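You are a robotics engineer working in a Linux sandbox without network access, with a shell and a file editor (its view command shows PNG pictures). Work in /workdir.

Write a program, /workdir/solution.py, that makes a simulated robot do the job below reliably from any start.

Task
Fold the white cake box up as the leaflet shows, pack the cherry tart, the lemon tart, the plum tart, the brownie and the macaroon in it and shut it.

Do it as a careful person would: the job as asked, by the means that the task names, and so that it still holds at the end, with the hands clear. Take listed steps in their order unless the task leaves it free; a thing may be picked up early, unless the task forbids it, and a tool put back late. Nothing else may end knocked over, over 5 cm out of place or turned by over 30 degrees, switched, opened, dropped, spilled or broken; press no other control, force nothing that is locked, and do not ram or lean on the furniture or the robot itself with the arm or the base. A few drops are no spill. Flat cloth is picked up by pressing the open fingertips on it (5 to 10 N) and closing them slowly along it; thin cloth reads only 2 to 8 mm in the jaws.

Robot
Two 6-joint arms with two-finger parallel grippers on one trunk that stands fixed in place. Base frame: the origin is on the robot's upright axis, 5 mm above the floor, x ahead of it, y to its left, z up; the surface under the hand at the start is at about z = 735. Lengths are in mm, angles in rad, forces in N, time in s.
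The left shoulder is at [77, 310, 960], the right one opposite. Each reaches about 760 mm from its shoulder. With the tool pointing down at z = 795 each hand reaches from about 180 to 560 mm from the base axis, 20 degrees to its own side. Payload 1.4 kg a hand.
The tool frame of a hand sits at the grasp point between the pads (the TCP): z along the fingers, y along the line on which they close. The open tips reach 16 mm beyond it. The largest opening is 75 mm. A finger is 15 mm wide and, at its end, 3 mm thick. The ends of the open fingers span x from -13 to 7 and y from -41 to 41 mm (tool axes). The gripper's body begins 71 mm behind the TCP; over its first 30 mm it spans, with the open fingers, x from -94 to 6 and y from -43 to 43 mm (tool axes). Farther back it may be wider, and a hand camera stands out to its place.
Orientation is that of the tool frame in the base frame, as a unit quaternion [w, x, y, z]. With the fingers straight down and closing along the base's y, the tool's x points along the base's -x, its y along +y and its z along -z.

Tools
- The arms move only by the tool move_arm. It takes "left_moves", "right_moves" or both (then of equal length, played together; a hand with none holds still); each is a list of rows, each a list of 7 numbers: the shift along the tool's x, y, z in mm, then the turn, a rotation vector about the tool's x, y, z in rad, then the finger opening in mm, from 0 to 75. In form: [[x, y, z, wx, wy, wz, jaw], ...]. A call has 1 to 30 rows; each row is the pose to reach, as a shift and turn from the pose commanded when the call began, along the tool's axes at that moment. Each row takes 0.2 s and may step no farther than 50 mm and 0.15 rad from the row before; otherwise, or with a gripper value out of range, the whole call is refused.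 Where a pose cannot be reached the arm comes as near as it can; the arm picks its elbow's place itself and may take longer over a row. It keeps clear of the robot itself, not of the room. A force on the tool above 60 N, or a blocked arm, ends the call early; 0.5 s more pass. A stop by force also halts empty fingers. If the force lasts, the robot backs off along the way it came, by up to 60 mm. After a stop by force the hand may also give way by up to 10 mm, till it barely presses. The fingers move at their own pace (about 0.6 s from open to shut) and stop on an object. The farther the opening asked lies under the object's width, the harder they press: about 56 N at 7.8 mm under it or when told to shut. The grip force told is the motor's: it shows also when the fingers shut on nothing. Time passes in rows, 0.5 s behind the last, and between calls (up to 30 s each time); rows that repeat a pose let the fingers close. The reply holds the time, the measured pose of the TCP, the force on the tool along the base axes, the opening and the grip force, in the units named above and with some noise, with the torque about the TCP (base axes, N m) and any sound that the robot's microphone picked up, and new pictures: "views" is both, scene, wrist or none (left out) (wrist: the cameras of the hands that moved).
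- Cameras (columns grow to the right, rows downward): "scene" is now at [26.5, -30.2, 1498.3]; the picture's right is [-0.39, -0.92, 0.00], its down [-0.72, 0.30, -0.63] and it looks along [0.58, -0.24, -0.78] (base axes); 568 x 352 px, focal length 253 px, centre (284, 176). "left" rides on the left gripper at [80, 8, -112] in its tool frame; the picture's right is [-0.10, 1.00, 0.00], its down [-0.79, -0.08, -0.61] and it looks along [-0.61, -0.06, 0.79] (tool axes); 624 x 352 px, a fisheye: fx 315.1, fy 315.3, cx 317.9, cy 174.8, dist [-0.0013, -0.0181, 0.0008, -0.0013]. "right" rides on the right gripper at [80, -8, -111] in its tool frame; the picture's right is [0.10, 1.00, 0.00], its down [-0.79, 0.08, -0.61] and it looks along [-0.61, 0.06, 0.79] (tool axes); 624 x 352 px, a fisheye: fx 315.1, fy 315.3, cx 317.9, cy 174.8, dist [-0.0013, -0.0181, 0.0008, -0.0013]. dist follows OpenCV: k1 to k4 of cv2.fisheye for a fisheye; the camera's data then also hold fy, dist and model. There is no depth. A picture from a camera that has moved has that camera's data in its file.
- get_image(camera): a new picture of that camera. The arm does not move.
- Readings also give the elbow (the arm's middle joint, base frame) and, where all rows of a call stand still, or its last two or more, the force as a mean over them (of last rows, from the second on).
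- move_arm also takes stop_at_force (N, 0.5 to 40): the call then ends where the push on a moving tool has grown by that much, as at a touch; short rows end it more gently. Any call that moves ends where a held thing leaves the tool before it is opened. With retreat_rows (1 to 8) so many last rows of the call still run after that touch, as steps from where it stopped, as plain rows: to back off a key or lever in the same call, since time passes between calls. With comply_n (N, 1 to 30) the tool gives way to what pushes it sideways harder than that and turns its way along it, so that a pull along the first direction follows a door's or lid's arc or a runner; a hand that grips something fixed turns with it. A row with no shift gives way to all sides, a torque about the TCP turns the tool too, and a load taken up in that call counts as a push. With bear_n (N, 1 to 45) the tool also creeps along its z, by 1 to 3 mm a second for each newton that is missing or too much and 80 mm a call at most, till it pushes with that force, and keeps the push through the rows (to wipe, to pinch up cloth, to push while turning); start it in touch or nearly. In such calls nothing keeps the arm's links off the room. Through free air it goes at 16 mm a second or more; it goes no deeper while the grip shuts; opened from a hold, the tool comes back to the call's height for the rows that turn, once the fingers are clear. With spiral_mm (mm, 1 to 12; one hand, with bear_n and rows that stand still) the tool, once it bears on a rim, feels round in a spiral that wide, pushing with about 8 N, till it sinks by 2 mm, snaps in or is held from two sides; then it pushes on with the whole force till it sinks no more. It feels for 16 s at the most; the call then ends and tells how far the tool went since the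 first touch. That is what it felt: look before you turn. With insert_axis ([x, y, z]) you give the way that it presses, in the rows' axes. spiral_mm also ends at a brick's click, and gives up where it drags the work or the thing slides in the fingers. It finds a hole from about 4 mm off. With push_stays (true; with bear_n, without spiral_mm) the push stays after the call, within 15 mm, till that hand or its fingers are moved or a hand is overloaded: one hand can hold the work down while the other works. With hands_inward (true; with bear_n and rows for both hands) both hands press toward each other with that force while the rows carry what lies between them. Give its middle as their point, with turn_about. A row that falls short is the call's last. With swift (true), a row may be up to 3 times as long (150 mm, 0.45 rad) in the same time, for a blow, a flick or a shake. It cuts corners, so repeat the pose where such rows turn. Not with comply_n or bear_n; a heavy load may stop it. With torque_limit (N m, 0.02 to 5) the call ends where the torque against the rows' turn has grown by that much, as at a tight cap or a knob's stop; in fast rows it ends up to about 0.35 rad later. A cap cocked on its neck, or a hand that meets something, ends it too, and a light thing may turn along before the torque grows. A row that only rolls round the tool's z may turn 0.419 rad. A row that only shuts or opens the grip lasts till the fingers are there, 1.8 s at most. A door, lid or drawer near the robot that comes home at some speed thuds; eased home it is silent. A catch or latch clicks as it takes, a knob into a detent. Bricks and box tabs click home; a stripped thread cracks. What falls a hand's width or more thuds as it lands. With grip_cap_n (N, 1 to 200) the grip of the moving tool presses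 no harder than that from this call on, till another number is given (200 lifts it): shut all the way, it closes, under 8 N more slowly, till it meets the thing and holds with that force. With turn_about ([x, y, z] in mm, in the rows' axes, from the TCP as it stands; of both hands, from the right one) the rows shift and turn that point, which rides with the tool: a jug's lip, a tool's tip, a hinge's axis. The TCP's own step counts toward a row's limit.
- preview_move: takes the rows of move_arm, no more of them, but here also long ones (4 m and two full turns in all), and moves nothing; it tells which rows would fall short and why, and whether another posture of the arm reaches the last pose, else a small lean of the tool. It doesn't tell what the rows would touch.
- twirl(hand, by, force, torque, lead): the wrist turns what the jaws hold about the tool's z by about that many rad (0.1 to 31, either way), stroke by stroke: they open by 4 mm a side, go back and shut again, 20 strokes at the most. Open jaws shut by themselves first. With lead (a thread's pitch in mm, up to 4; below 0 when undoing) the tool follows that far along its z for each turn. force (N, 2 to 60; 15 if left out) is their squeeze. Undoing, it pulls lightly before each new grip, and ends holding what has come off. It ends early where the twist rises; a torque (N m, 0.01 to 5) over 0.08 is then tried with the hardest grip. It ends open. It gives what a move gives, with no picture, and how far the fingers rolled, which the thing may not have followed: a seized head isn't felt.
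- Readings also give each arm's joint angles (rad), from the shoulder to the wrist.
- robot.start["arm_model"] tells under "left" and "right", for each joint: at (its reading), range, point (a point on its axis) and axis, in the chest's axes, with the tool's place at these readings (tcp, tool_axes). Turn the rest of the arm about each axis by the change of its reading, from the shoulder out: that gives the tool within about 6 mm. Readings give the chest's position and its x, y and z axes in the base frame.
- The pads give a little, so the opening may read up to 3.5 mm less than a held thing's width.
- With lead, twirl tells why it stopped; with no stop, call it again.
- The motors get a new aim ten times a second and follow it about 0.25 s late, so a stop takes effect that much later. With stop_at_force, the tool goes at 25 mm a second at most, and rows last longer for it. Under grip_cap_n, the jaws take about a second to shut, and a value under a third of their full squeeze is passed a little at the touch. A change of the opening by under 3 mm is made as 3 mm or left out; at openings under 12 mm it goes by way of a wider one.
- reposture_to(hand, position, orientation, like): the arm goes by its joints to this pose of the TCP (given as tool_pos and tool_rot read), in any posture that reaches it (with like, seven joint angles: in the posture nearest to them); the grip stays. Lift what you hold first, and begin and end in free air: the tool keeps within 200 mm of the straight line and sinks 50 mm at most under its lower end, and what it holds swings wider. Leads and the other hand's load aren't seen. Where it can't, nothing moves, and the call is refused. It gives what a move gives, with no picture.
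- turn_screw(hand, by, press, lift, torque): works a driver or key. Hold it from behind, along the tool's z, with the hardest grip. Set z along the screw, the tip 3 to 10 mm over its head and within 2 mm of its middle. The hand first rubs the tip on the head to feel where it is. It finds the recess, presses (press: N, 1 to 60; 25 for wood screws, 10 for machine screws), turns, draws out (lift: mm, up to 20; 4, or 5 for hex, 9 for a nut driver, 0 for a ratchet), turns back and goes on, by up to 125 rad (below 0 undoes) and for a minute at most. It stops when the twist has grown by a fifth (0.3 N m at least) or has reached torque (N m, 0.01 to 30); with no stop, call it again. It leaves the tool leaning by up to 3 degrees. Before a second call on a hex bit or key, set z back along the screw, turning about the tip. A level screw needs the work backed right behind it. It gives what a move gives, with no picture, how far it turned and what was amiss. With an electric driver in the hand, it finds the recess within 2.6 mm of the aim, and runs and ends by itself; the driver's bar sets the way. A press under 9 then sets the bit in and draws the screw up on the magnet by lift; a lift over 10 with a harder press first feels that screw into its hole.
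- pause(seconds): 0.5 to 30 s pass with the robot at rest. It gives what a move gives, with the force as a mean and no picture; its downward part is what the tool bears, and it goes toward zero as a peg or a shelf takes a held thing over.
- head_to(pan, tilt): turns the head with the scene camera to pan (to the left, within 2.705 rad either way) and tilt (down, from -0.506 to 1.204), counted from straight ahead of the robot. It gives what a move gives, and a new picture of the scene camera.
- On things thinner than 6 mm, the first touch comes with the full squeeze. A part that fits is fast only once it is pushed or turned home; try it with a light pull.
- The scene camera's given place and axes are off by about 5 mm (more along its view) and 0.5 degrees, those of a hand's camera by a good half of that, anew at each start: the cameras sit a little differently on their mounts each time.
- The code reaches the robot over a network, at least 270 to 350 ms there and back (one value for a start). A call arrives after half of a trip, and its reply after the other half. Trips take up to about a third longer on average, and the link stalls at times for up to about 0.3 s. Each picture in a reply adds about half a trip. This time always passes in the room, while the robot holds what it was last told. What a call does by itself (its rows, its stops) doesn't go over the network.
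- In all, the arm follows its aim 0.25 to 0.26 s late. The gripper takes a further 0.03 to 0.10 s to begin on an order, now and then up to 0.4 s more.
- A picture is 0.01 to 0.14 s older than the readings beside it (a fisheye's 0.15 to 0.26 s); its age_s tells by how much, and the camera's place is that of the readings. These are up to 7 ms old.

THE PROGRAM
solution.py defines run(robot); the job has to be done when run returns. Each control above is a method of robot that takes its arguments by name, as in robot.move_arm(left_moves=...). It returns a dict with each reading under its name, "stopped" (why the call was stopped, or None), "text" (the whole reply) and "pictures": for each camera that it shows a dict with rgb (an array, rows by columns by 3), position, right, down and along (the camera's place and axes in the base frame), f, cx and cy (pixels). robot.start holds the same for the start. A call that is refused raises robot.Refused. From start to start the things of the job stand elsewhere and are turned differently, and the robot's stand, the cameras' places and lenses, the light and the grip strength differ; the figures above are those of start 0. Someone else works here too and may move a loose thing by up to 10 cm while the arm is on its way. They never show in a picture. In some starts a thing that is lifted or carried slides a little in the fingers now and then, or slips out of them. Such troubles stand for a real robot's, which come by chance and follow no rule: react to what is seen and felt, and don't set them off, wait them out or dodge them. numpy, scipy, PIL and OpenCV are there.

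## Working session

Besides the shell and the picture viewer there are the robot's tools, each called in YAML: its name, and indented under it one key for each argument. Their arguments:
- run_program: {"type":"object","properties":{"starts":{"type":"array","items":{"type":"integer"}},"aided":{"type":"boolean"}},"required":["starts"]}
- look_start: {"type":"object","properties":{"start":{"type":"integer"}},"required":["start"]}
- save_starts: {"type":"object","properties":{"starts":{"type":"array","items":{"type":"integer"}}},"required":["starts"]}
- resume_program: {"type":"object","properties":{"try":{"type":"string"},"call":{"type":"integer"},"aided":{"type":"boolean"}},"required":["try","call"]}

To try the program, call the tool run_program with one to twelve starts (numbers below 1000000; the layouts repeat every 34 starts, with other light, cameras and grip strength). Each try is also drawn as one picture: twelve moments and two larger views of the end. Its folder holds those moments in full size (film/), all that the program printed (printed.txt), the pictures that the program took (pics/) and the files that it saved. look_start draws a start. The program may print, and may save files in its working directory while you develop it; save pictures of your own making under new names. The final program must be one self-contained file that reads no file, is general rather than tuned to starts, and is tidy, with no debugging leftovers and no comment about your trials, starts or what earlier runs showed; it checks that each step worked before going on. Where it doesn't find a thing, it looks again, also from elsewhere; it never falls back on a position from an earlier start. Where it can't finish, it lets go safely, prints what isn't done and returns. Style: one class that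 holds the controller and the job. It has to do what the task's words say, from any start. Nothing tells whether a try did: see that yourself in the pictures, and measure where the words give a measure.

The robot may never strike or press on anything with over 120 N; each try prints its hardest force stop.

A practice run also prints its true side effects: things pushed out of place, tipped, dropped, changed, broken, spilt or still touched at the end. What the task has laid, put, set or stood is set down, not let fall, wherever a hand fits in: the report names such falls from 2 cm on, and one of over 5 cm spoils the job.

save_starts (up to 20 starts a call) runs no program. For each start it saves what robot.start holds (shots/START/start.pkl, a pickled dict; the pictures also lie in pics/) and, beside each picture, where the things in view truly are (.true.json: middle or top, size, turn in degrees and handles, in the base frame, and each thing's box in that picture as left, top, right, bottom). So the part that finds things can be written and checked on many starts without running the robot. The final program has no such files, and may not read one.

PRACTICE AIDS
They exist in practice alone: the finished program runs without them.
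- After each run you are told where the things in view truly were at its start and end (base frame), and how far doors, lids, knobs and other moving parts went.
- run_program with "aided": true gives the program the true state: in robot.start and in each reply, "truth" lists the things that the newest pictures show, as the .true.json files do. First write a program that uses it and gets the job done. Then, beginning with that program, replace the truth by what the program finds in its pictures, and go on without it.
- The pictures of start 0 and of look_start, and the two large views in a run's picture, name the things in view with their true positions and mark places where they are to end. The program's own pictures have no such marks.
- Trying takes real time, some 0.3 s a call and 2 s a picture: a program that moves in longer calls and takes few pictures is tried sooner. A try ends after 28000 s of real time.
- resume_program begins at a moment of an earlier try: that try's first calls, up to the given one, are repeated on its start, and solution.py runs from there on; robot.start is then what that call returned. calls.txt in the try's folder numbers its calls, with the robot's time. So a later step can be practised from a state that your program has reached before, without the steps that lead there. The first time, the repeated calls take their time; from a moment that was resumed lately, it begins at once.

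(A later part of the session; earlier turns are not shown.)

```bash
cd /workdir/dev; echo "--- dent"; cat e_dent.py; echo "--- grip"; cat e_grip.py; echo "--- grip2"; cat e_grip2.py; cd ..; for s in 145 132 140 134 142 131; do echo "== $s"; grep -h @ runs/170_start$s/notes.txt 2>/dev/null| cut -c1-260; echo; grep -h @ runs/171_start$s/notes.txt 2>/dev/null | cut -c1-200; done
```

```text
--- dent
def exp(s):
    hand,start,end=s.take('brownie')
    at=partial(s.gripping,start)
    def say(t): s.say(t,s.reading[hand+'_gripper_width'],s.reading[hand+'_grasp_force'])
    say('take')
    for cap in (2.5,1,1.5,2.5,5,20,2.5):
        s.move(**{hand:[at(0,56)]},hold=5,grip=cap)
        s.move(**{hand:[at(0,0)]},hold=4,grip=cap); say(f'cap {cap}')
        for i in range(3):
            s.move(**{hand:[at(0,0)]},hold=1); say('')
    r=s.move(**{hand:[at(0,56)]*6+[at(50,70)]},hold=2,views='wrist')
    s.say(s.truth['brownie'])
--- grip
def jaws(s,h,seq,cap=2.5):
    s.goal[h]=s.goal[h]._replace(jaw=float(seq[-1]))
    r=s.call('move_arm',grip_cap_n=cap,**{h+'_moves':[[0.]*6+[float(j)] for j in seq]})
    return f"{r[h+'_gripper_width']:.0f}:{r[h+'_grasp_force']:.0f}"+'*'*bool(r['stopped'])
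def exp(s):
    s.survey(); s.draw_board()
    s.berth=lambda hand: np.r_[400,60*(1 if hand=='left' else -1),s.x[2]+50]
    done=[]
    def set_jaws(h,jaw,rows):
        if kind in done: return
        done.append(kind); W=PASTRIES[kind].width; top=W+.5
        out=[]
        for i in range(8):
            for j in np.arange(top,W-14,-.8):
                jaws(s,h,[j+4.5]*2); a=jaws(s,h,[j]*4)
                if s.reading[h+'_grasp_force']>.7: break
            top=j+.8
            out.append(a+'>'+jaws(s,h,[0])+'>'+jaws(s,h,[0]*5)); jaws(s,h,[W+6]*4)
        s.say('@',kind[:4],'A',*out); out=[]
        for i in range(8):
            jaws(s,h,[W+7]*4); seq=list(np.repeat(np.arange(W+3.9-i*.4,W-16,-3.1),3))
            out.append(jaws(s,h,seq))
        s.say('@',kind[:4],'B',*out); out=[]
        for i in range(3):
            jaws(s,h,[W+7]*4)
            out.append('>'.join(jaws(s,h,[j]) for j in np.arange(W+1-i,W-12,-3.1)))
        s.say('@',kind[:4],'C',*out); out=[]
    s.set_jaws=set_jaws; s.holds=lambda *a: True
    for kind in ('cherry tart','macaroon'):
        try:
            h,start,end=s.take(kind)
            s.set_down(h,kind,start)
        except Trouble as t: s.failed('x',t)
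--- grip2
def jaws(s,h,seq,cap):
    s.goal[h]=s.goal[h]._replace(jaw=float(seq[-1]))
    r=s.call('move_arm',grip_cap_n=cap,**{h+'_moves':[[0.]*6+[float(j)] for j in seq]})
    t=f"{seq[-1]:.1f}{r[h+'_gripper_width']-seq[-1]:+.1f}:{r[h+'_grasp_force']:.1f}"+'*'*bool(r['stopped'])
    if r['stopped']:
        way=s.goal[h]; s.note_halt(HANDS); s.move(**{h:[way]})
    return t
def exp(s):
    s.survey(); s.draw_board()
    s.berth=lambda hand,kind: np.r_[400,60*(1 if hand=='left' else -1),s.x[2]+50]
    s.set_jaws=lambda *a: None; s.holds=lambda *a: True
    plan={'cherry tart':(200,1.,4.5),'lemon tart':(200,3.1,0),'plum tart':(8,1.,4.5),'brownie':(200,1.,4.5),'macaroon':(200,.5,4.5)}
    for kind,(cap,step,wider) in plan.items():
        try:
            h,start,end=s.take(kind); W=PASTRIES[kind].width; at=partial(s.gripping,start); home=s.goal[h]
            for i in range(3):
                out=[]; jaws(s,h,[W+5]*5,cap)
                for j in np.arange(W-step*i/3-(kind!='lemon tart'),.7*W,-step):
                    out.append(jaws(s,h,[j+wider]*2*(wider>0)+[j]*4,cap))
                    if s.reading[h+'_grasp_force']>1.5: break
                r=s.move(**{h:[at(15,j)]},speed=110,hold=4,slips=0); out.append(f"up {r[h+'_gripper_width']}:{r[h+'_grasp_force']}")
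                r=s.move(**{h:[home._replace(jaw=j)]},speed=60,hold=2,slips=0); out.append(f"{r[h+'_gripper_width']}:{r[h+'_grasp_force']}")
                s.say('@',kind[:4],*out)
            s.move(**{h:[at(0,W+12)]*6+[at(52,70)]},speed=80)
        except Trouble as t: s.say('@',kind[:4],*locals().get('out',[])); s.failed('x',t)
== 145
 27 @ cher 45.0+0.4:0.0 44.0-0.2:0.0* 43.0-1.5:0.7* 42.0-0.4:0.6* 41.0-0.3:1.5* 40.0-1.9:1.5* up 40.1:0.2 40.1:1.3
 50 @ cher 44.7+0.4:0.0 43.7+0.4:0.1 42.7+0.9:0.0 41.7-0.2:0.7 40.7+0.1:1.2* 39.7-2.2:1.1* 38.7-1.1:0.9* 37.7-3.3:2.1* 36.7+0.1:0.6 35.7-0.2:0.8 34.7+0.4:1.1* 33.7-1.1:0.2* 32.7-3.2:2.7* up 33.1:0.9 33.1:1.3
 70 @ cher 44.3-0.2:0.1 43.3-0.2:0.1 42.3-0.2:0.0 41.3-0.2:0.0 40.3-0.2:0.2 39.3-0.2:0.1 38.3-0.2:0.0 37.3-0.2:0.4 36.3-0.1:0.3 35.3-1.7:0.7* 34.3+1.3:0.2* 33.3+1.1:0.9* 32.3-2.4:1.1* up 30.5:0.7 30.5:1.4
 86 @ lemo 46.0-0.4:0.2 42.9+0.1:0.5 39.8+0.2:0.4 36.7+0.4:1.0 33.6+0.4:0.0 up 33.5:0.4 33.5:0.0
 95 @ lemo 45.0+0.4:0.1 41.9-0.5:0.0 38.8-0.4:0.0 35.7-0.3:0.0 32.6-1.8:1.7* up 32.7:0.4 32.7:0.0
102 @ lemo 43.9-0.2:0.1 40.8-0.1:0.0 37.7-0.0:0.1 34.6+0.1:0.0 up 34.7:0.1 34.7:0.1
135 @ plum 45.0-0.2:0.1 44.0-0.7:0.5 43.0-1.0:0.7 42.0-2.6:0.4* 41.0-1.1:0.1* 40.0-0.6:0.6* 39.0-0.4:0.2 38.0+0.3:1.1* 37.0-2.0:0.9* 36.0+0.0:0.9* 35.0-0.2:1.3* 34.0+0.2:1.0* 33.0-0.9:1.1* up 32.1:0.7 32.1:1.1
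154 @ plum 44.7-0.6:0.1 43.7+1.4:0.1 42.7+0.2:0.1 41.7+1.2:0.0 40.7+0.0:0.2 39.7-1.0:0.1 38.7+1.0:0.0 37.7-0.8:0.4 36.7+1.0:0.0 35.7-1.3:0.9 34.7-0.5:0.9* 33.7-2.0:1.2* 32.7-1.7:1.4* up 32.3:1.0 32.3:0.9
172 @ plum 44.3-0.0:0.0 43.3-1.0:0.2 42.3-1.0:0.0 41.3-0.8:0.1 40.3+1.2:0.1 39.3-0.6:0.0 38.3+1.4:0.1 37.3+0.1:0.0 36.3+1.1:0.1 35.3-0.7:1.1 34.3-1.2:1.0 33.3-0.2:1.9* 32.3-0.3:1.2* up 31.9:0.8 31.9:1.1
186 @ brow 39.0+0.1:1.0 38.0-0.9:3.9* up 37.1:3.3 37.1:2.9
190 @ brow 38.7-1.5:3.0 up 37.2:3.2 37.2:3.0
194 @ brow 38.3-0.0:1.6 up 38.2:2.0 38.2:1.2
210 @ maca 41.0+0.2:0.1 40.5-0.3:0.1 40.0+0.2:0.1 39.5-0.1:0.8 39.0-1.5:4.0 up 37.5:4.0 37.5:3.7
225 @ maca 40.8-0.3:0.0 40.3+0.2:0.1 39.8-0.2:0.4 39.3-0.0:0.0 38.8+0.5:0.1 38.3-0.0:0.2 37.8-0.5:0.1 37.3-0.0:0.0 36.8+0.5:0.0 36.3+0.1:0.4 35.8-0.2:1.3 35.3-1.3:4.1 up 34.0:4.6 34.0:4.5
239 @ maca 40.7+0.3:0.0 40.2-0.2:0.0 39.7+0.3:0.0 39.2-0.2:0.0 38.7+0.3:0.1 38.2-0.2:0.0 37.7+0.3:0.1 37.2-0.2:0.1 36.7+0.3:0.0 36.2-0.1:0.7 35.7-1.5:3.6 up 34.2:3.3 34.2:3.7

 23 @ cher 46.0-0.9:0.1 42.9-1.8:0.4 39.8+0.0:0.3 36.7-0.4:0.2 up 36.4:0.2 (0,1) 0.1 (-0,1)
 39 @ lemo 44.5-2.0:5.9*0.7 41.4+0.3:0.2 38.3+0.3:1.1 35.2+0.3:0.0 up 35.6:0.1 (24,37) 0.1 (23,40)
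 55 @ plum 45.2-0.5:0.5 42.1+0.1:0.0 39.0+0.1:1.0 35.9-2.5:3.7 up 35.6:0.1 (22,39) 0.0 (22,41)
 66 @ brow 38.5-1.1:2.8 up 37.4:2.8 (1,1) 2.9 (0,0)
== 132

 22 @ cher 46.0-0.9:0.6 42.9-1.9:0.5 39.8+0.2:0.7 36.7+0.0:0.1 up 36.7:0.0 (20,40) 0.2 (18,40)
 34 @ lemo 44.5+0.1:0.6 41.4+0.5:0.0 38.3-0.2:2.0 up 38.1:1.5 (-1,1) 0.9 (-1,-0)
 48 @ plum 45.2-0.1:0.4 42.1+0.3:0.1 39.0-0.1:0.1 35.9-2.1:2.4 up 35.6:0.2 (18,38) 0.0 (20,42)
 61 @ brow 38.5-0.4:0.1 35.4-1.6:1.5 up 34.0:1.8 (-0,2) 3.2 (0,5)
== 140
 18 @ cher 45.0+0.1:0.2 44.0+0.4:1.5 43.0-1.2:2.2* up 41.8:2.7 41.8:3.0
 25 @ cher 44.7+0.1:0.7 43.7+0.3:1.5 42.7-0.9:2.7* up 41.8:3.2 41.8:2.3
 29 @ cher 44.3-1.8:2.2 up 42.5:2.1 42.5:2.0
 45 @ lemo 46.0-0.1:0.0 42.9-0.7:2.4* up 42.2:2.6 42.2:2.4
 52 @ lemo 45.0+0.1:0.5 41.9-1.9:4.1* 38.8-0.3:6.7 up 38.5:6.6 38.5:7.1
 58 @ lemo 43.9-0.2:0.5* 40.8-1.2:4.5 up 39.6:4.8 39.6:4.8
 75 @ plum 45.0+1.2:0.2 44.0+0.0:1.7* 43.0-0.8:2.5 up 42.2:2.7 42.2:2.5
 81 @ plum 44.7-0.3:1.0* 43.7-0.8:2.0 up 42.9:1.6 42.9:2.0
 85 @ plum 44.3-1.4:2.0 up 42.9:1.8 42.9:1.9
104 @ brow 39.0+0.2:0.0 38.0+1.2:0.7 37.0-1.1:1.2 36.0-0.1:1.5 35.0+0.5:0.0* 34.0+0.0:0.9 33.0-1.6:1.6 up 31.4:0.6 31.4:1.1
111 @ brow 38.7-0.2:0.0 37.7-0.3:0.1 36.7-0.4:0.0 35.7-0.2:1.6 up 35.5:0.8 35.5:0.6
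124 @ brow 38.3+0.2:0.1 37.3+0.1:0.0 36.3-0.0:0.0 35.3+0.2:0.5 34.3-1.7:0.0 33.3-1.1:0.4 32.3-0.9:1.0 31.3-2.1:2.1* 30.3-1.4:1.9 up 28.9:1.2 28.9:0.9
142 @ maca 41.0+0.1:0.7 40.5+0.2:0.1 40.0+0.0:0.9 39.5+0.5:0.1 39.0+0.2:1.6 up 39.2:0.7 39.2:1.7
150 @ maca 40.8+0.3:0.1 40.3-0.3:0.1 39.8+0.2:0.0 39.3-0.1:0.7 38.8-1.4:5.6 up 37.4:5.7 37.7:5.9
157 @ maca 40.7+0.0:0.0 40.2+0.5:0.1 39.7-0.1:0.0 39.2-1.5:5.3 up 37.7:5.7 37.7:5.2

 19 @ cher 46.0-0.9:0.7 42.9+0.4:1.3 39.8-1.3:6.0 up 38.5:6.2 (1,1) 6.3 (1,1)
 33 @ lemo 44.5-0.8:1.3 41.4+0.0:1.4 38.3-1.7:6.6 up 36.6:5.9 (1,-0) 6.9 (0,-0)
 47 @ plum 45.2-0.4:0.3 42.1+0.1:1.3 39.0-0.9:6.0*6.0 up 38.1:5.2 (-0,-1) 6.0 (-1,-2)
 64 @ brow 38.5-0.4:0.7 35.4+0.1:0.0 32.3-0.1:0.6 up 32.6:2.8 (1,1) 2.4 (1,2)
== 134
 29 @ cher 45.0+0.1:0.2* 44.0+0.2:0.7* 43.0-6.9:5.2* 42.0-0.2:0.2* 41.0-0.1:0.9* 40.0+0.3:1.4 39.0-1.6:2.1* up 37.4:2.5 37.4:2.8
 43 @ cher 44.7-0.5:0.0 43.7-0.4:1.1 42.7-0.2:0.3* 41.7-0.1:0.4* 40.7+0.0:0.8* 39.7+0.3:0.9 38.7-0.2:1.6* up 38.5:1.2 38.5:1.8
 66 @ cher 44.3+0.1:0.1 43.3+0.3:0.2 42.3+1.0:0.4 41.3+0.3:0.7 40.3+0.2:0.0* 39.3-1.9:1.3* 38.3+0.4:0.1* 37.3+0.1:0.7* 36.3+0.2:1.2 35.3+0.6:0.4* 34.3+0.2:0.8 33.3-2.7:2.9* 32.3-1.5:2.1* up 30.8:2.3 30.8:2.0
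 83 @ lemo 46.0-0.2:0.5 42.9+0.0:0.6* 39.8-0.4:2.8* up 39.4:2.1 39.4:2.4
 90 @ lemo 45.0+0.3:0.5 41.9-0.3:1.7* 38.8+0.1:2.8 up 38.9:2.6 38.9:2.4
 97 @ lemo 43.9+0.1:0.1* 40.8-0.3:1.7* up 40.5:2.4 40.5:2.4
114 @ plum 45.0+1.0:0.3 44.0+0.0:0.4* 43.0-1.2:1.7 up 41.8:1.7 41.8:1.2
124 @ plum 44.7+0.2:0.3 43.7-1.9:1.8* 42.7-1.8:1.6* 41.7-1.9:2.0* up 41.6:1.5 41.6:1.7
131 @ plum 44.3-0.1:1.1 43.3-1.5:1.1 42.3-1.6:1.8* up 40.7:1.6 40.7:2.1
154 @ brow 39.0-0.1:1.1 38.0+0.1:0.8 37.0+0.2:0.9 36.0-0.4:0.3 35.0+0.0:0.7 34.0+0.1:0.6 33.0+0.2:1.2 32.0+0.3:1.0 31.0-1.5:1.9* up 29.5:2.3 29.5:2.0
171 @ brow 38.7-0.2:0.1 37.7-0.1:0.1 36.7-0.2:0.4 35.7-0.5:0.2 34.7-0.4:0.7 33.7+0.0:0.7 32.7+0.1:0.1* 31.7-0.5:0.2* 30.7-1.0:1.2* 29.7-0.9:1.6* up 28.8:2.1 29.0:1.6
178 @ brow 38.3-0.2:0.0 37.3-0.3:0.5 36.3-0.2:0.5 35.3-0.1:1.7 up 35.4:2.0
218 @ maca 41.0-0.1:0.2 40.5-0.2:0.5 40.0-0.4:0.0 39.5+0.1:0.1 39.0+0.6:0.1 38.5+0.0:0.0 38.0+0.5:0.0 37.5-0.1:0.1 37.0-0.5:0.1 36.5+0.0:0.0 36.0+0.5:0.1 35.5-0.1:0.2 35.0-0.2:0.5 34.5+0.0:0.0 34.0-0.3:0.1 33.5+0.2:0.1 33.0-0.4:0.0 32.5+0.1:0.0 32.0-0.3:0.1 31
244 @ maca 40.8-0.1:0.1 40.3+0.4:0.1 39.8-0.2:0.0 39.3+0.3:0.0 38.8-0.1:0.0 38.3+0.4:0.0 37.8-0.2:0.1 37.3+0.3:0.2 36.8-0.1:0.0 36.3+0.4:0.1 35.8-0.2:0.1 35.3+0.3:0.1 34.8-0.0:0.1 34.3+0.5:0.1 33.8-0.1:0.1 33.3+0.4:0.0 32.8-0.0:0.1 32.3+0.5:0.2 31.8-0.1:0.0 31
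270 @ maca 40.7+0.0:0.1 40.2-0.4:0.1 39.7+0.1:0.1 39.2-0.5:0.0 38.7+0.0:0.1 38.2-0.4:0.0 37.7+0.1:0.0 37.2-0.5:0.0 36.7+0.0:0.0 36.2-0.3:0.1 35.7+0.2:0.1 35.2-0.4:0.1 34.7+0.1:0.1 34.2-0.3:0.1 33.7+0.2:0.0 33.2-0.4:0.2 32.7+0.1:0.1 32.2-0.3:0.0 31.7+0.2:0.1 31

 22 @ cher 46.0+0.2:0.1 42.9-0.7:1.3*1.0 39.8-0.2:2.7*2.5 up 39.6:2.4 (1,1) 2.4 (-0,0)
 26 @ lemo LOST
 42 @ plum 45.2-0.5:0.5 42.1-0.3:1.1*1.5 up 41.8:1.2 (0,1) 1.8 (0,1)
 56 @ brow 38.5+0.0:11.0 up 38.3:3.2 (0,3) 1.8 (1,4)
== 142
 18 @ cher 45.0-0.1:1.5 44.0-1.1:5.6* up 42.9:5.5 42.9:5.7
 22 @ cher 44.7-1.1:5.1 up 43.6:5.0 43.6:4.9
 27 @ cher 44.3-1.1:4.6* up 43.2:5.1 43.2:5.1
 40 @ lemo 46.0+0.2:0.4 42.9-1.3:8.5 up 41.6:8.6 41.6:9.1
 45 @ lemo 45.0-0.1:1.5 41.9-1.0:11.1 up 40.9:10.6 40.9:10.7
 49 @ lemo 43.9-0.7:4.5 up 43.2:4.8 43.2:4.9
 60 @ plum 45.0+0.9:0.1 44.0+1.9:0.1 43.0+0.6:3.8 up 43.6:3.3 43.6:3.5
 66 @ plum 44.7-0.1:1.4 43.7-0.1:3.7* up 43.6:3.4 43.6:3.6
 70 @ plum 44.3-0.4:2.4 up 43.9:2.3 43.9:1.9
 85 @ brow 39.0+0.3:1.5 38.0-1.0:2.7 up 37.0:2.3 37.0:1.3
 91 @ brow 38.7-0.4:0.0 37.7-0.4:0.9 36.7-0.1:1.6 up 36.6:1.9 36.6:1.8
105 @ brow 38.3+0.3:0.1 37.3-0.3:0.0 36.3-0.3:0.9 35.3+1.0:0.1 34.3+0.3:0.0 33.3-0.0:0.1 32.3-0.0:0.1 31.3+0.4:0.1 30.3+1.1:0.2 29.3+0.4:0.1 28.3+0.4:0.3 up 28.4:0.2 28.4:0.0
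118 @ maca 41.0+0.6:0.0 40.5+0.1:0.7 40.0-0.1:2.0 up 39.9:2.2 39.9:1.5
125 @ maca 40.8+0.1:0.0 40.3-0.4:0.7 39.8+0.5:0.7 39.3-0.0:2.2 up 39.3:2.3 39.3:2.6
132 @ maca 40.7+0.2:0.1 40.2-0.3:0.6 39.7+0.2:0.3 39.2+0.1:2.0 up 39.3:1.8 39.3:1.7

== 131
```

```bash
cd /workdir; grep -l "cap 1.5" runs/*/notes.txt runs/*/printed.txt 2>/dev/null; for f in $(grep -l "cap 1.5" runs/*/notes.txt); do cut -c1-40 $f | tr '\n' '|' | tr -s ' ' | cut -c1-900; done; echo; f=$(grep -l "@ cher A" runs/*/notes.txt); echo $f; for g in $(echo $f | cut -d' ' -f1-3); do grep "@ cher" $g | cut -c1-220; done
```

```text
runs/121_start29/notes.txt
242 brownie at [607. 55.] err [ 3. -|243 brownie at [608. 55.] err [ 4. |244 take 35.4 8.9|246 cap 2.5 35.6 2.6|247 35.4 1.9|248 35.4 2.5|249 35.4 1.9|251 cap 1 38.6 1.2|252 34.6 2.7|253 34.6 2.6|254 34.6 2.9|256 cap 1.5 37.7 1.0|257 34.2 2.9|258 34.2 2.6|259 34.2 2.9|261 cap 2.5 36.5 5.7|262 35.8 1.7|263 35.8 1.8|264 35.8 2.2|266 cap 5 35.0 3.9|267 32.6 4.6|268 32.6 5.1|269 32.6 4.9|271 cap 20 32.5 5.5|272 25.2 14.0|273 19.9 14.6|274 17.8 15.0|276 cap 2.5 34.5 0.1|277 22.8 2.7|278 22.8 2.3|279 22.9 3.3|280 {'name': 'brownie', 'centre': [607.0|280 END t 1031 cpu 2|

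runs/147_start11/notes.txt runs/147_start20/notes.txt runs/147_start67/notes.txt
 72 @ cher A 43:1>39:4>39:4 43:1>42:2>42:2 43:1>41:6>40:3 43:1*>38:5>38:4 44:1>39:4>39:4 43:1>39:4>39:4 41:3*>40:2>40:2 45:1*>40:2>40:3
 88 @ cher B 42:2 41:2 39:4 38:4 38:4 39:3 40:2 37:4
104 @ cher C 47:0>44:0>41:1*>37:4*>37:4 47:0>44:0>40:2*>36:4* 43:0>42:1>40:10>39:2
 68 @ cher A 45:2>45:2>45:2 46:1>45:2>45:2 45:1>42:5>42:7 45:1>41:12>42:6 46:1>43:6>43:5 45:2>45:1>45:1 45:2>41:7>42:7 45:2>45:1>45:2
 84 @ cher B 45:3 44:0* 44:3 45:2 44:3 45:2 44:3 45:2
100 @ cher C 48:0>45:1>45:2>45:2>45:2 47:0>44:3>44:2>44:2 45:2>45:3>45:2>45:2
 88 @ cher A 43:1>39:3>39:3 42:1>38:4>38:4 43:1>38:4>38:4 38:6*>37:3>37:3 40:1>36:3>36:4 40:1>35:6>35:6 38:2*>38:2>38:3 40:1>36:9>32:7
104 @ cher B 35:3 33:5 37:1* 34:5 36:3 36:3 36:3 36:2*
120 @ cher C 47:0>44:0>41:0>37:2*>35:3* 44:0>41:0>40:0>36:2* 44:0>41:0>38:1>36:1
```

```bash
cd /workdir/dev; cat p1_arm.py | sed -n '/def call/,/def room/p' | head -150; cat dbg.py
```

```text
    def call(self, name, **arguments):
        before = {hand: self.read_tool(hand) for hand in HANDS}
        reply = getattr(self.robot, name)(**arguments)
        self.reading.update(reply)
        self.clicks += sum(line.count('click') for line in reply['text'].splitlines() if line.startswith('heard'))
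        for hand in HANDS:
            moved = gap(before[hand], self.read_tool(hand))
            keep = np.exp(-np.linalg.norm(moved[:3]) / 200 - np.linalg.norm(moved[3:]))
            part = SLACK[hand]
            self.x[part] *= keep
            self.P[part] *= keep
            self.P[:, part] *= keep
            self.P[part, part] += np.diag((1 - keep ** 2) * SLACK_SD ** 2)
        return reply

    def rows(self, hand, ways, speed):
        """Waypoints cut into steps of one row each."""
        rows, here = [], self.goal[hand]
        for way in ways:
            way = way._replace(jaw=here.jaw if way.jaw is None else way.jaw)
            twist, stride = gap(here.pose, way.pose), .2 * (way.speed or speed)
            count = int(np.ceil(max(np.linalg.norm(twist[:3]) / min(stride, 40), np.abs(way.push - here.push)[:3].max() / 8,
                                    np.linalg.norm(twist[3:]) / min(.12, stride / 120), 1)))
            rows += [Way(nudged(here.pose, twist * share), way.jaw, here.push + (way.push - here.push) * share)
                     for share in np.arange(1, count + 1) / count]
            here = way
        return rows

    def give(self, hand, q, push):
        """How far the soft joints give under a push."""
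        return push @ self.forward(hand, q)[1] / STIFFNESS if push.any() else np.zeros(6)

    def sprung(self, hand, q, push):
        """The command under which the joints rest at q and exert the push, or as much of it as they may."""
        give = self.give(hand, q, push)
        return q + give * MOST_GIVE / max(MOST_GIVE, *np.abs(give))

    def aims(self, hand, rows):
        """The joint angles to command for the rows, each joint led by its friction."""
        aims, at, lead = [], self.joints(hand), 0.
        for row in rows:
            q = self.solve(hand, row.pose, leeway=.1)
            if q is None:
                raise Trouble(f'the {hand} arm cannot reach a pose')
            want = np.clip((q - at) / .003, -1, 1)
            lead = np.where(np.abs(want) > .1, want, .6 * lead)
            at = np.clip(at, q + (lead - 1) * JOINT_LAG, q + (lead + 1) * JOINT_LAG)
            aims.append(self.sprung(hand, q, row.push) + lead * JOINT_LAG)
        return np.clip(aims, SPAN[0] + .004, SPAN[1] - .004)

    def note_halt(self, hands):
        """After a stop the robot commands the hands to where they are."""
        for hand in hands:
            self.aim[hand], self.goal[hand] = self.joints(hand), Way(self.tool(hand), self.goal[hand].jaw)
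            self.adrift.add(hand)

    def move(self, speed=200., hold=0, views=None, grip=None, slips=4, **ways):
        """Takes one or both hands through their waypoints, and holds the last for some rows.

        The robot stops when the card slides out of a grip; the move is then taken up again, so many times at most.
        """
        rows = {hand: self.rows(hand, way, speed) for hand, way in ways.items()}
        count = max(map(len, rows.values())) + hold
        rows = {hand: own + own[-1:] * (count - len(own)) for hand, own in rows.items()}
        aims = {hand: np.vstack([self.aim[hand], self.aims(hand, own)]) for hand, own in rows.items()}
        poses = {hand: [self.forward(hand, q)[0] for q in own] for hand, own in aims.items()}
        places = [0.]
        for k in range(count):
            size = np.max([np.linalg.norm(gap(own[k], own[k + 1]).reshape(2, 3), axis=1) / [48, .144] for own in poses.values()])
            places += list(np.linspace(k, k + 1, int(size) + 2)[1:])
        for first in range(1, len(places), 30):
            part = places[first:first + 30]
            arguments = {'views': views} if views and part[-1] == count else {}
            if grip:
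                arguments['grip_cap_n'] = grip
            sent = {hand: np.transpose([np.interp(part, range(count + 1), own) for own in aims[hand].T]) for hand in rows}
            for hand in rows:
                back = inverse(self.forward(hand, self.aim[hand])[0])
                moves = [back @ self.forward(hand, q)[0] for q in sent[hand]]
                arguments[hand + '_moves'] = [[*map(float, M[:3, 3]), *map(float, rotvec(M[:3, :3])),
                                               float(rows[hand][int(np.ceil(place)) - 1].jaw)] for M, place in zip(moves, part)]
            reply = self.call('move_arm', **arguments)
            for hand in rows:
                self.aim[hand], self.goal[hand] = sent[hand][-1], rows[hand][int(np.ceil(part[-1])) - 1]
            if reply['stopped'] or 'out of reach' in reply['text']:
                rest = {hand: [way] for hand, way in self.goal.items() if way.push.any()}
                self.note_halt(HANDS if reply['stopped'] else rows)
                slip = re.search(r'row (\d+).*left the tool', reply['stopped'] or '')
                if not (slip and slips):
                    raise Trouble(f"a move ended early ({reply['stopped'] or 'out of reach'})")
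                done = min(int(part[int(slip[1]) - 1]), count - 1)
                return self.move(speed, 0, views, grip, slips - 1, **rest | {hand: own[done:] for hand, own in rows.items()})
        return reply

    # ------------------------------------------------------------------ keeping clear

    @staticmethod
    def skin_points():
        """Points all over the flat blank, for each panel."""
        skin = {}
        for name, (_, _, _, outline) in PANELS.items():
            low, high = np.min(outline, 0) + .5, np.max(outline, 0) - .5
            grid = np.stack(np.meshgrid(*(np.linspace(a, b, int((b - a) / 11) + 2) for a, b in zip(low, high))), -1)
            grid = grid.reshape(-1, 2)[inside(outline, grid.reshape(-1, 2))]
            skin[name] = np.c_[grid, np.full(len(grid), CARD / 2)]
        return skin

    def box_points(self, x=None):
        box = self.box(x)
        return np.vstack([apply(box @ M, self.skin[name]) for name, M in self.panel_poses(x).items()])

    def arm_points(self, hand, way=None):
        """Points all over a hand and points along its arm's links: as they are now, or at a waypoint."""
        q = self.joints(hand) if way is None else self.solve(hand, way.pose, leeway=.1)
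        tool, _, joints = self.forward(hand, q + self.x[OFFSETS[hand]])
        finger = FILLED[0] + [0, (way or self.goal[hand]).jaw / 2, 0]
        return (apply(tool, np.vstack([finger, finger * [1, -1, 1], *FILLED[1:]])),
                np.linspace(joints[1:4], joints[2:5], 6).reshape(-1, 3))

    def off_trunk(self, hand, way):
        """How far from the trunk the hand is commanded at a waypoint."""
        q = self.solve(hand, way.pose, leeway=.1)
        if q is None:
            return -1000.
        x, y, z = (apply(self.forward(hand, self.sprung(hand, q, way.push))[0], np.vstack(self.hand_parts(way.jaw))) - self.chest).T
        return np.max([x - 178, np.minimum(z + 50, x - 110), np.abs(y) - 470], 0).min()

    def clearance(self, hand, way, points, other=None):
        """How far a hand and its arm stay from the points, the trunk and the other arm (at a waypoint, if given)."""
        to_trunk = self.off_trunk(hand, way)
        if to_trunk < -100:
            return to_trunk
        other_parts, other_links = self.arm_points(OTHER[hand], other)
        local = apply(inverse(way.pose), np.vstack([points, other_parts]))
        local = local[np.abs(local - [0, 0, -87]).max(1) < 170]
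        finger = np.c_[local[:, 0], np.abs(local[:, 1]) - way.jaw / 2, local[:, 2]]
        room = [(own @ hull[:, :3].T + hull[:, 3]).max(1).min(initial=60)
                for own, hull in zip([finger] + [local] * len(BODY), self.hulls)]
        parts, links = self.arm_points(hand, way)
        high = points[points[:, 2] > links[:, 2].min() - 110]
        room += [cdist(links, high).min(initial=110) - 50, cdist(links, other_links).min() - 100,
                 cdist(links, other_parts).min() - 55, cdist(parts, other_links).min() - 55]
        return min(to_trunk, *room)

    def ease(self, hand, way):
        """How far a waypoint lies inside the arm's reach, roughly in mm."""
        q = self.solve(hand, way.pose)
        if q is None:
            return -1000.
        both = np.array([q, self.sprung(hand, q, way.push)])
import pickle, time, sys, copy, traceback
np.set_printoptions(precision=1,suppress=True,linewidth=220)
TN={'right front ear':'fearR','left front ear':'fearL','right back ear':'bearR','left back ear':'bearL','right side':'sideR','left side':'sideL','front wall':'front','wall top':'top','inner wall':'inner','back wall':'back','lid':'lid','lid flap':'flap','right lid wing':'wingR','left lid wing':'wingL'}
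def FAKE(s): return type(s.robot).__name__=='Fake'
def short(c):
    if isinstance(c,Stance): return f'{c.hand[0]}{c.flip:+d}/{c.along:.0f}/{c.pitch}'
    if callable(c): return c.__name__[:5]
    if isinstance(c,(tuple,list)): return '('+' '.join(map(short,c))+')'
    return f'{c:.0f}' if isinstance(c,float) else str(c)
class Dev(CakeBoxPacker):
    def __init__(s,robot):
        s.log=[]; s.truth={}; s.tt={}; s.ncall=0; s.lines=[]; s.left=None
        super().__init__(robot)
        if 'STATE' in globals():
            import base64,zlib; st=pickle.loads(zlib.decompress(base64.b64decode(STATE))); s.__dict__.update(st); s.goal={h:Way(*g) for h,g in s.goal.items()}; s.reading.update(robot.start if not FAKE(s) else {})
        s.rims=s.rim_points(s.clicks>1); s.note(robot.start); s.log.append(('start',robot.start,None))
    def say(s,*a):
        s.lines.append(f'{s.ncall:3d} '+' '.join(map(str,a)))
    def state(s):
        d={k:copy.deepcopy(v) if k not in('table','free','scenery','board') else v for k,v in s.__dict__.items() if k not in('robot','log','rims','skin','hulls','goal','reading','lines') and not callable(v)}
        d['goal']={h:tuple(g) for h,g in s.goal.items()}; d['reading']={k:v for k,v in s.reading.items() if k not in('pictures','truth','text')}; return d
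    def note(s,r):
        for t in r.get('truth',[]):
            n=t['name'].replace('white cake box ',''); n=TN.get(n,n); s.truth[n]=t; s.tt[n]=s.ncall
    def call(s,name,**a):
        pre=s.state(); r=super().call(name,**a); s.ncall+=1; s.note(r)
        stack=[f.name for f in traceback.extract_stack()[:-1] if f.name not in('move','call','travel','<lambda>')]
        s.log.append((name,r,dict(pre=pre,n=s.ncall,args=a,tag='/'.join(stack[-3:]))))
        for l in r['text'].split('\n'):
            if ('reach' in l or 'heard' in l) and not r['stopped']: s.say('!!',l[:150],stack[-1])
        if r['stopped']: s.say('!!',r['stopped'][:75],stack[-1])
        return r
    def errors(s):
        b=s.truth.get('white cake box'); out=''
        if s.tt.get('white cake box')==s.ncall:
            e=s.x[:3]+[0,0,1.5]-b['centre']; y=np.degrees(wrapped(s.x[5]-np.radians(b['yaw'])))
            if abs(e).max()>4.5 or abs(y)>1.5 or b['tilt']: out+=f" ERR box{e} {y:.1f} t{b['tilt']}"
        for n in NAMES[1:]:
            if s.tt.get(n)==s.ncall and abs(s.truth[n]['now']-s.angle(n))>(5 if n not in('top','inner') else 8): out+=f" ERR {n} {s.angle(n):.0f}/{s.truth[n]['now']:.0f}"
        return out
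    def see(s,reply,*changed,**kw):
        if FAKE(s):
            if s.angle('inner')>70: s.clicks=2
            if changed in(('back','lid'),('lid',)): s.loosen(back=(88,1),lid=(93,1))
            if changed==('lid','flap') and s.angle('lid')>70: s.loosen(flap=(90,1))
            return np.ones((2,len(NAMES)))*30
        s.log[-1][2]['see']=(s.x.copy(),s.P.copy(),changed,dict(s.mount)); was=s.x[PLACE]
        t=super().see(reply,*changed,**kw); d=s.x[PLACE]-was; d[2]=np.degrees(d[2]); e=s.errors(); q=t[0].sum()/t[1].sum()
        if changed or e or q<.72 or abs(d).max()>5: s.say('  see',f'{q:.2f}',*(f'{n}={s.angle(n):.0f}' for n in changed),f'moved {d}' if abs(d).max()>3 else '',e)
        return t
    def bend(s,name,st,*a):
        r=super().bend(name,st,*a); s.say(f"  bend {name} plan {r[0]:.0f} jaw {s.goal[st.hand].jaw:.0f} w {s.reading[st.hand+'_gripper_width']:.0f} g {s.reading[st.hand+'_grasp_force']}"); return r
    def prise(s,name,st,*a):
        r=super().prise(name,st,*a); s.say(f"  bend {name} plan {r[0]:.0f} lift {s.reading[st.hand+'_gripper_width']:.0f} {s.reading[st.hand+'_grasp_force']}"); return r
    def unbend(s,h,*a):
        d=gap(s.tool(h),s.goal[h].pose)[:3]@a[0].args[0][:3,1]; abs(d)>12 and s.say(f'  drift {d:.0f}'); return super().unbend(h,*a)
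    def level_on(s,h,make,axis):
        n=len(s.log); t=super().level_on(h,make,axis); s.say(f'  level {t:.1f} P{-make(0).push[2]:.0f}'+'*'*int(s.slippery),','.join(f"{10*axis@r[h+'_moment']:.0f}" for _,r,_ in s.log[n:])); return t
    def find_fingertips(s,h,p):
        ok=super().find_fingertips(h,p); s.say('  tips',h,ok,s.mount[h]); return ok
    def make_room(s,steps):
        s.left=len(steps) if steps[0].what else s.left; t=time.process_time(); c=super().make_room(steps); s.say(steps[0].what.upper(),short(c),f'room {steps[0].plan()[0]:.0f} cpu {time.process_time()-t:.0f}'); return c
    def slide(s,target):
        s.say('SLIDE',s.x[PLACE]*[1,1,57.3],'->',target*[1,1,57.3]); super().slide(target)
    def drag(s,step):
        a=s.x[PLACE]; super().drag(step); s.say('DRAG',a*[1,1,57.3],'->',s.x[PLACE]*[1,1,57.3])
    def draw_board(s):
        if s.left: return
        a=GRID[s.board].mean(0); n=s.ncall; super().draw_board(); s.ncall>n and s.say('BOARD',a,'->',GRID[s.board].mean(0))
    def close_on(s,h,kind,way):
        n=s.ncall; super().close_on(h,kind,way); s.say('  grip',s.ncall-n,f'{s.goal[h].jaw:.1f}',s.reading[h+'_gripper_width'],s.reading[h+'_grasp_force'])
    def slide_grip(s,path):
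        g,p=super().slide_grip(path); len(path)>2 and s.say('  grip',short(g),len(p),'of',len(path)); return g,p
    def failed(s,step,t):
        s.say('FAIL',str(t)[:110],[f'{f.name}:{f.lineno}' for f in traceback.extract_tb(t.__traceback__)][1:]); s.let_go()
    def note_pastry(s,kind,place):
        super().note_pastry(kind,place); t=s.truth.get(kind)
        if t and s.tt[kind]==s.ncall and not FAKE(s) and s.ncall>8:
            e=place-[*t['centre'][:2],t['foot_top_z'][0],t['yaw']]; e[3]=(e[3]+45)%90-45 if kind=='brownie' else 0
            if abs(e[:3]).max()>18 or traceback.extract_stack()[-2].name=='find_near': s.say('  ',kind,'in' if kind in s.packed else 'at',place[:2].round(),'err',e.round(),'tilt',t['tilt'])
    def find_near(s,hand,reply,kind,place):
        if FAKE(s): return s.note_pastry(kind,place)
        super().find_near(hand,reply,kind,place)
    def find_pastries(s,view):
        if not(FAKE(s) and s.ncall>4): super().find_pastries(view)
    def survey(s):
        if 'STATE' not in globals(): super().survey()
    def steps(s): return super().steps()[-(s.left or 99):]
    def overlay(s,name,pic,x=None,k=2):
        x=s.x if x is None else x; mask=s.hidden(name,pic)
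        im=cv2.resize(pic['rgb'],None,fx=k,fy=k,interpolation=cv2.INTER_CUBIC)
        cs,_=cv2.findContours(cv2.resize(mask.astype(np.uint8),None,fx=k,fy=k),cv2.RETR_LIST,cv2.CHAIN_APPROX_NONE); cv2.drawContours(im,cs,-1,(0,0,255),1)
        idx,P,uv,n,w=s.view_of_rims(name,pic,mask,x)
        if len(idx):
            way,st=s.edges_near(s.whiteness(pic),mask,uv,n,3)
            for p,g in zip(uv,(st>.2)&(abs(way)<1.5)): cv2.circle(im,tuple(int(v) for v in (p+.5)*k),1,(0,255,0) if g else (255,0,0),-1)
        return im
    def save(s):
        open('notes.txt','w').write('\n'.join(s.lines)+'\n')
        if not FAKE(s): s.log.append(('end',{},dict(pre=s.state(),n=s.ncall+1))); pickle.dump(s.log,open('log.pkl','wb'))
def run(robot):
    s=getattr(robot,'Dev',Dev)(robot) if type(robot).__name__=='Fake' else Dev(robot)
    try: exp(s)
    except Exception as e: s.say('EXC',repr(e),[f'{f.name}:{f.lineno}' for f in traceback.extract_tb(e.__traceback__)][2:])
    s.say('END t',round(s.reading['t']),'cpu',round(time.process_time())); s.save(); return s
WATCH=('front','top','inner','fearR','fearL','sideR','sideL')
def rep(s,h,cr,*names):
    if FAKE(s) or not s.truth: return
    F=inverse(s.crease(cr)); T=F@s.tool(h); r=s.reading; w=r[h+'_gripper_width']; j=w/2+1.2
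    s.say(sorted(apply(T,TIP+[[0,j,0],[0,-j,0]])[:,1:].round().astype(int).tolist()),round(np.degrees(np.arctan2(T[1,2],-T[2,2]))),'F',(F[:3,:3]@r[h+'_ft_force']).round(),'w',w,'g',r[h+'_grasp_force'],[round(s.truth[k]['now']) if s.tt.get(k)==s.ncall else '-' for k in names],s.truth['white cake box']['centre'],s.truth['white cake box']['tilt'],tab(s) if 'inner' in names else '')
def tab(s):
    a=np.radians(np.cumsum([s.truth[k]['now'] for k in WATCH[:3]])); L=np.array([41.2,6.8,41.7]); return f'tab {-86.5-L@np.cos(a):.1f}/{1.5+L@np.sin(a):.1f}'
```

```bash
cd /workdir/dev; cat > gw.py <<'E'
import sys,pickle,glob
for n in sys.argv[1:]:
    r,st=n.split('_'); L=pickle.load(open(f'/workdir/runs/{r}_start{st}/log.pkl','rb')); print('==',n); out=[]
    for name,rep,e in L:
        if not e or 'tag' not in e: continue
        t=e['tag']
        if name=='move_arm' and ('set_jaws' in t or t.endswith('pack') or t.endswith('set_down')):
            a=e['args']; h='left' if 'left_moves' in a else 'right'; j=a[h+'_moves'][-1][6]
            if j>60 : print(*out); out=[]; continue
            if 'set_jaws' in t and len(a[h+'_moves'])in(2,4): 
                if len(a[h+'_moves'])==2: continue
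            out.append(f"{e['n']}{t.split('/')[-1][-4:]} {j:.1f}>{rep[h+'_gripper_width']}:{rep[h+'_grasp_force']}"+('*' if rep['stopped'] else '')+' |')
    print(*out)
E
python3 gw.py 169_141 169_145 169_134 169_140 | cut -c1-420; grep -h "FAIL\|left the" ../runs/169_start14[15]/notes.txt | tail -22 | cut -c1-120
```

```text
== 169_141
210jaws 36.3>34.2:4.0* | 211jaws 36.3>37.0:1.4 | 212pack 36.3>36.7:0.1* | 213pack 36.3>36.7:0.0 | 232jaws 35.7>35.3:2.1* | 233jaws 35.7>35.3:1.8 | 234pack 35.7>35.3:1.8 | 235down 35.7>35.3:1.6 |
250jaws 36.3>35.8:2.1* | 251jaws 36.3>35.8:2.0 | 252pack 36.3>35.8:1.8 | 253down 36.3>35.8:1.7 |
266jaws 36.3>33.9:3.4* | 267jaws 36.3>36.4:0.7 | 268pack 36.3>36.1:0.2 | 286jaws 31.6>35.8:4.2 | 287pack 31.6>35.8:4.6 | 288down 31.6>35.8:4.6 |
297jaws 42.5>42.8:0.1 | 299jaws 42.1>40.9:0.0 | 301jaws 41.7>40.0:0.3 | 303jaws 41.3>42.0:0.0 | 305jaws 40.9>39.2:1.4 | 307jaws 40.5>39.2:1.1 | 309jaws 40.1>38.6:1.8 | 310pack 40.1>38.6:1.7 | 311down 40.1>38.6:1.8 |

== 169_145
261jaws 36.3>36.0:0.9* | 262jaws 36.3>36.0:0.9 | 263pack 36.3>36.0:0.3 | 281jaws 36.3>29.6:13.8* | 282jaws 36.3>36.4:0.6 | 283pack 36.3>36.3:0.4 | 301jaws 36.3>35.0:2.6* | 302jaws 36.3>35.0:2.6 | 303pack 36.3>35.0:2.4 | 304down 36.3>35.0:2.5 |
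319jaws 31.6>36.2:5.5 | 320pack 31.6>36.2:5.1 | 321down 31.6>36.2:5.4 |
330jaws 42.5>41.2:0.0 | 332jaws 42.1>40.3:0.1 | 334jaws 41.7>40.5:0.1 | 336jaws 41.3>41.4:0.0 | 338jaws 40.9>39.6:0.9 | 340jaws 40.5>39.0:2.0 | 341pack 40.5>39.0:1.7 | 342down 40.5>39.0:1.6 |

== 169_134
244jaws 36.3>39.6:1.8 | 245pack 36.3>39.6:2.1 | 246down 36.3>39.6:2.4 |
256jaws 36.3>39.4:2.7 | 257pack 36.3>39.4:2.3 | 258down 36.3>39.4:2.5 |
267jaws 36.3>37.2:5.1 | 268pack 36.3>37.2:4.7 | 269down 36.3>37.2:4.6 |
278jaws 31.6>31.0:0.1* | 279jaws 31.6>31.2:0.6 | 280pack 31.6>31.5:1.7 | 281down 31.6>31.5:2.5 |
296jaws 42.5>40.7:0.4 | 298jaws 42.1>40.7:0.5 | 300jaws 41.7>40.0:0.8 | 302jaws 41.3>40.0:0.3 | 304jaws 40.9>39.4:0.9 | 306jaws 40.5>41.4:0.1 | 308jaws 40.1>38.7:2.5 | 309pack 40.1>38.7:2.4 | 310down 40.1>38.7:2.3 |

== 169_140
257jaws 35.7>41.8:2.7 | 258pack 35.7>41.8:2.4 | 259down 35.7>41.8:3.2 |
267jaws 36.3>41.4:4.0 | 268pack 36.3>41.4:3.6 | 269down 36.3>41.4:3.4 |
278jaws 36.3>42.9:2.0 | 279pack 36.3>42.9:1.5 | 280down 36.3>39.2:5.9 |
290jaws 31.6>31.4:0.1* | 291jaws 31.6>31.4:0.2 | 307jaws 31.0>32.6:1.9 | 308pack 31.0>32.6:1.7 | 309down 31.0>32.6:2.1 |
318jaws 42.5>42.5:0.1 | 320jaws 42.1>40.7:1.8 | 321pack 42.1>40.7:1.1 | 322down 42.1>40.7:1.6 |

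210 !! stopped in row 9 (left hand): the held thing left the tool; the commanded p set_jaws
212 !! stopped in row 2 (left hand): the held thing left the tool; the commanded p pack
213 FAIL the cherry tart slipped out of the jaws ['pack:2067']
232 !! stopped in row 8 (left hand): the held thing left the tool; the commanded p set_jaws
250 !! stopped in row 8 (left hand): the held thing left the tool; the commanded p set_jaws
266 !! stopped in row 8 (left hand): the held thing left the tool; the commanded p set_jaws
268 FAIL the plum tart slipped out of the jaws ['pack:2067']
 68 FAIL a move ended early (stopped in row 6 (right hand): the force on the tool passed its limit at 60 N (the reading 
261 !! stopped in row 8 (left hand): the held thing left the tool; the commanded p set_jaws
263 FAIL the cherry tart slipped out of the jaws ['pack:2067']
281 !! stopped in row 9 (left hand): the held thing left the tool; the commanded p set_jaws
283 FAIL the lemon tart slipped out of the jaws ['pack:2067']
301 !! stopped in row 8 (left hand): the held thing left the tool; the commanded p set_jaws
```

```bash
cd /workdir; grep "name" runs/121_start29/notes.txt | cut -c1-400; cd dev; python3 - <<'E'
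import pickle
for n in ('171_start145','171_start141'):
    L=pickle.load(open(f'/workdir/runs/{n}/log.pkl','rb'))
    last={}
    for name,r,e in L:
        for t in r.get('truth',[]):
            if t['name'] in('cherry tart','lemon tart','plum tart','brownie'):
                k=(tuple(t['size']),t.get('state'))
                if last.get(t['name'])!=k: print(n,e and e['n'],t['name'],k); last[t['name']]=k
L=pickle.load(open(f'/workdir/runs/169_start145/log.pkl','rb'))
for name,r,e in L:
    if e and e['n'] in (280,281,282): print(r['t'], r['text'][:330] if e['n']==281 else '')
E
for s in 141 106 119 130 103; do echo "== $s"; grep -h @ ../runs/171_start$s/notes.txt | cut -c1-200; done
```

```text
280 {'name': 'brownie', 'centre': [607.0, 64.0, 766.0], 'size': [40.0, 40.0, 24.0], 'yaw': -120.0, 'tilt': 0, 'foot_top_z': [754.0, 778.0]}
171_start145 None cherry tart ((46.0, 46.0, 22.0), None)
171_start145 None lemon tart ((46.0, 46.0, 22.0), None)
171_start145 None plum tart ((46.0, 46.0, 22.0), None)
171_start145 None brownie ((40.0, 40.0, 24.0), None)
171_start141 None cherry tart ((46.0, 46.0, 22.0), None)
171_start141 None lemon tart ((46.0, 46.0, 22.0), None)
171_start141 None plum tart ((46.0, 46.0, 22.0), None)
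171_start141 None brownie ((40.0, 40.0, 24.0), None)
1170.2 
1174.3 t: 1174.3
left_tool_pos: [525.1, 128.2, 780.5]
left_tool_rot: [0.291, 0.147, 0.944, -0.053]
left_ft_force: [-0.6, 0.0, 2.0]
left_mean force: [-0.63, -0.03, 1.28]
left_moment: [0.03, 0.05, -0.04]
left_gripper_width: 29.6
left_grasp_force: 13.8
left_joint angles: [0.354, 0.73, 0.0, 1.735, 0.077, 1.58, 0.04]
left_elbow: [243.9, 231
1175.3 
== 141
 22 @ cher 46.0-0.9:0.5 42.9-0.9:0.5 39.8-0.6:0.7*0.3 36.7-0.3:1.7*1.6 up 36.4:1.4 (1,-1) 1.6 (0,-1)
 40 @ lemo 44.5+0.9:0.0 41.4+0.6:0.4 38.3+0.1:0.9*0.8 35.2-0.5:1.9*1.8 up 34.7:2.2 (1,-0) 2.0 (0,0)
 57 @ plum 45.2-0.4:0.6 42.1-1.2:0.2 39.0-0.9:1.2 35.9-0.3:3.0*2.7 up 35.6:2.2 (1,0) 1.8 (-0,0)
 72 @ brow 38.5-0.4:0.9 35.4-0.1:5.1*5.0 up 35.3:5.1 (1,-0) 4.8 (1,-1)
== 106
 24 @ cher 46.0-0.9:0.2 42.9-0.7:0.3*0.6 39.8-0.4:1.5*0.9 36.7-0.7:2.9*2.7 up 36.0:3.2 (1,-0) 2.8 (1,-0)
 39 @ lemo 44.5-0.6:8.0 up 44.4:0.5 (1,-0) 0.3 (0,-0)
 51 @ plum 45.2-0.1:0.1 42.1-0.8:1.0 39.0-0.6:2.0 up 38.4:1.7 (-0,0) 0.9 (-0,-0)
 65 @ brow 38.5-0.8:1.2 35.4-0.1:2.9*3.0 up 35.3:3.0 (0,0) 2.6 (-1,-0)
== 119
 23 @ cher 46.0-0.9:0.5 42.9-0.9:0.5 39.8-0.6:1.0*1.2 36.7-0.9:2.5 up 35.8:2.4 (1,-1) 2.4 (1,-1)
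 41 @ lemo 44.5-1.7:0.5*0.7 41.4-0.5:0.8 38.3-1.1:2.1 up 37.2:1.5 (2,-1) 2.3 (1,-1)
 61 @ plum 45.2-0.1:0.8 42.1+3.8:0.0*0.0 39.0-0.6:1.9*0.9 35.9-0.1:3.1*2.5 up 35.8:2.0 (3,-0) 3.1 (2,-1)
 77 @ brow 38.5-1.5:1.3 35.4-1.0:2.0 up 34.4:1.9 (1,-1) 2.0 (1,-1)
== 130
 22 @ cher 46.0+0.0:0.4 42.9+0.4:0.7 39.8-1.6:1.7*1.3 36.7-0.8:2.6 up 35.9:3.1 (1,1) 2.4 (1,1)
 38 @ lemo 44.5-2.0:0.8 41.4-0.1:0.8 38.3-1.6:1.3*2.0 up 36.7:1.2 (0,-0) 1.2 (0,-0)
 54 @ plum 45.2-0.3:0.7 42.1-0.8:1.1 39.0-1.2:2.1*1.8 up 37.8:1.6 (-1,0) 1.2 (-1,0)
 68 @ brow 38.5+1.3:0.1 35.4+0.1:2.3 up 35.5:2.7 (1,0) 1.9 (-1,1)
== 103
  8 @ cher LOST
 22 @ lemo 44.5-0.4:0.2 41.4-1.2:0.9 38.3-0.5:2.4 up 37.8:1.5 (1,-0) 2.3 (0,-0)
 39 @ plum 45.2-0.3:0.1*0.7 42.1-1.9:1.4*0.0 39.0-1.9:2.6*2.8 up 37.4:2.8 (2,1) 2.4 (2,1)
 53 @ brow 38.5-1.1:1.1 35.4-0.7:2.0 up 34.7:1.8 (2,-0) 2.3 (2,-0)
```

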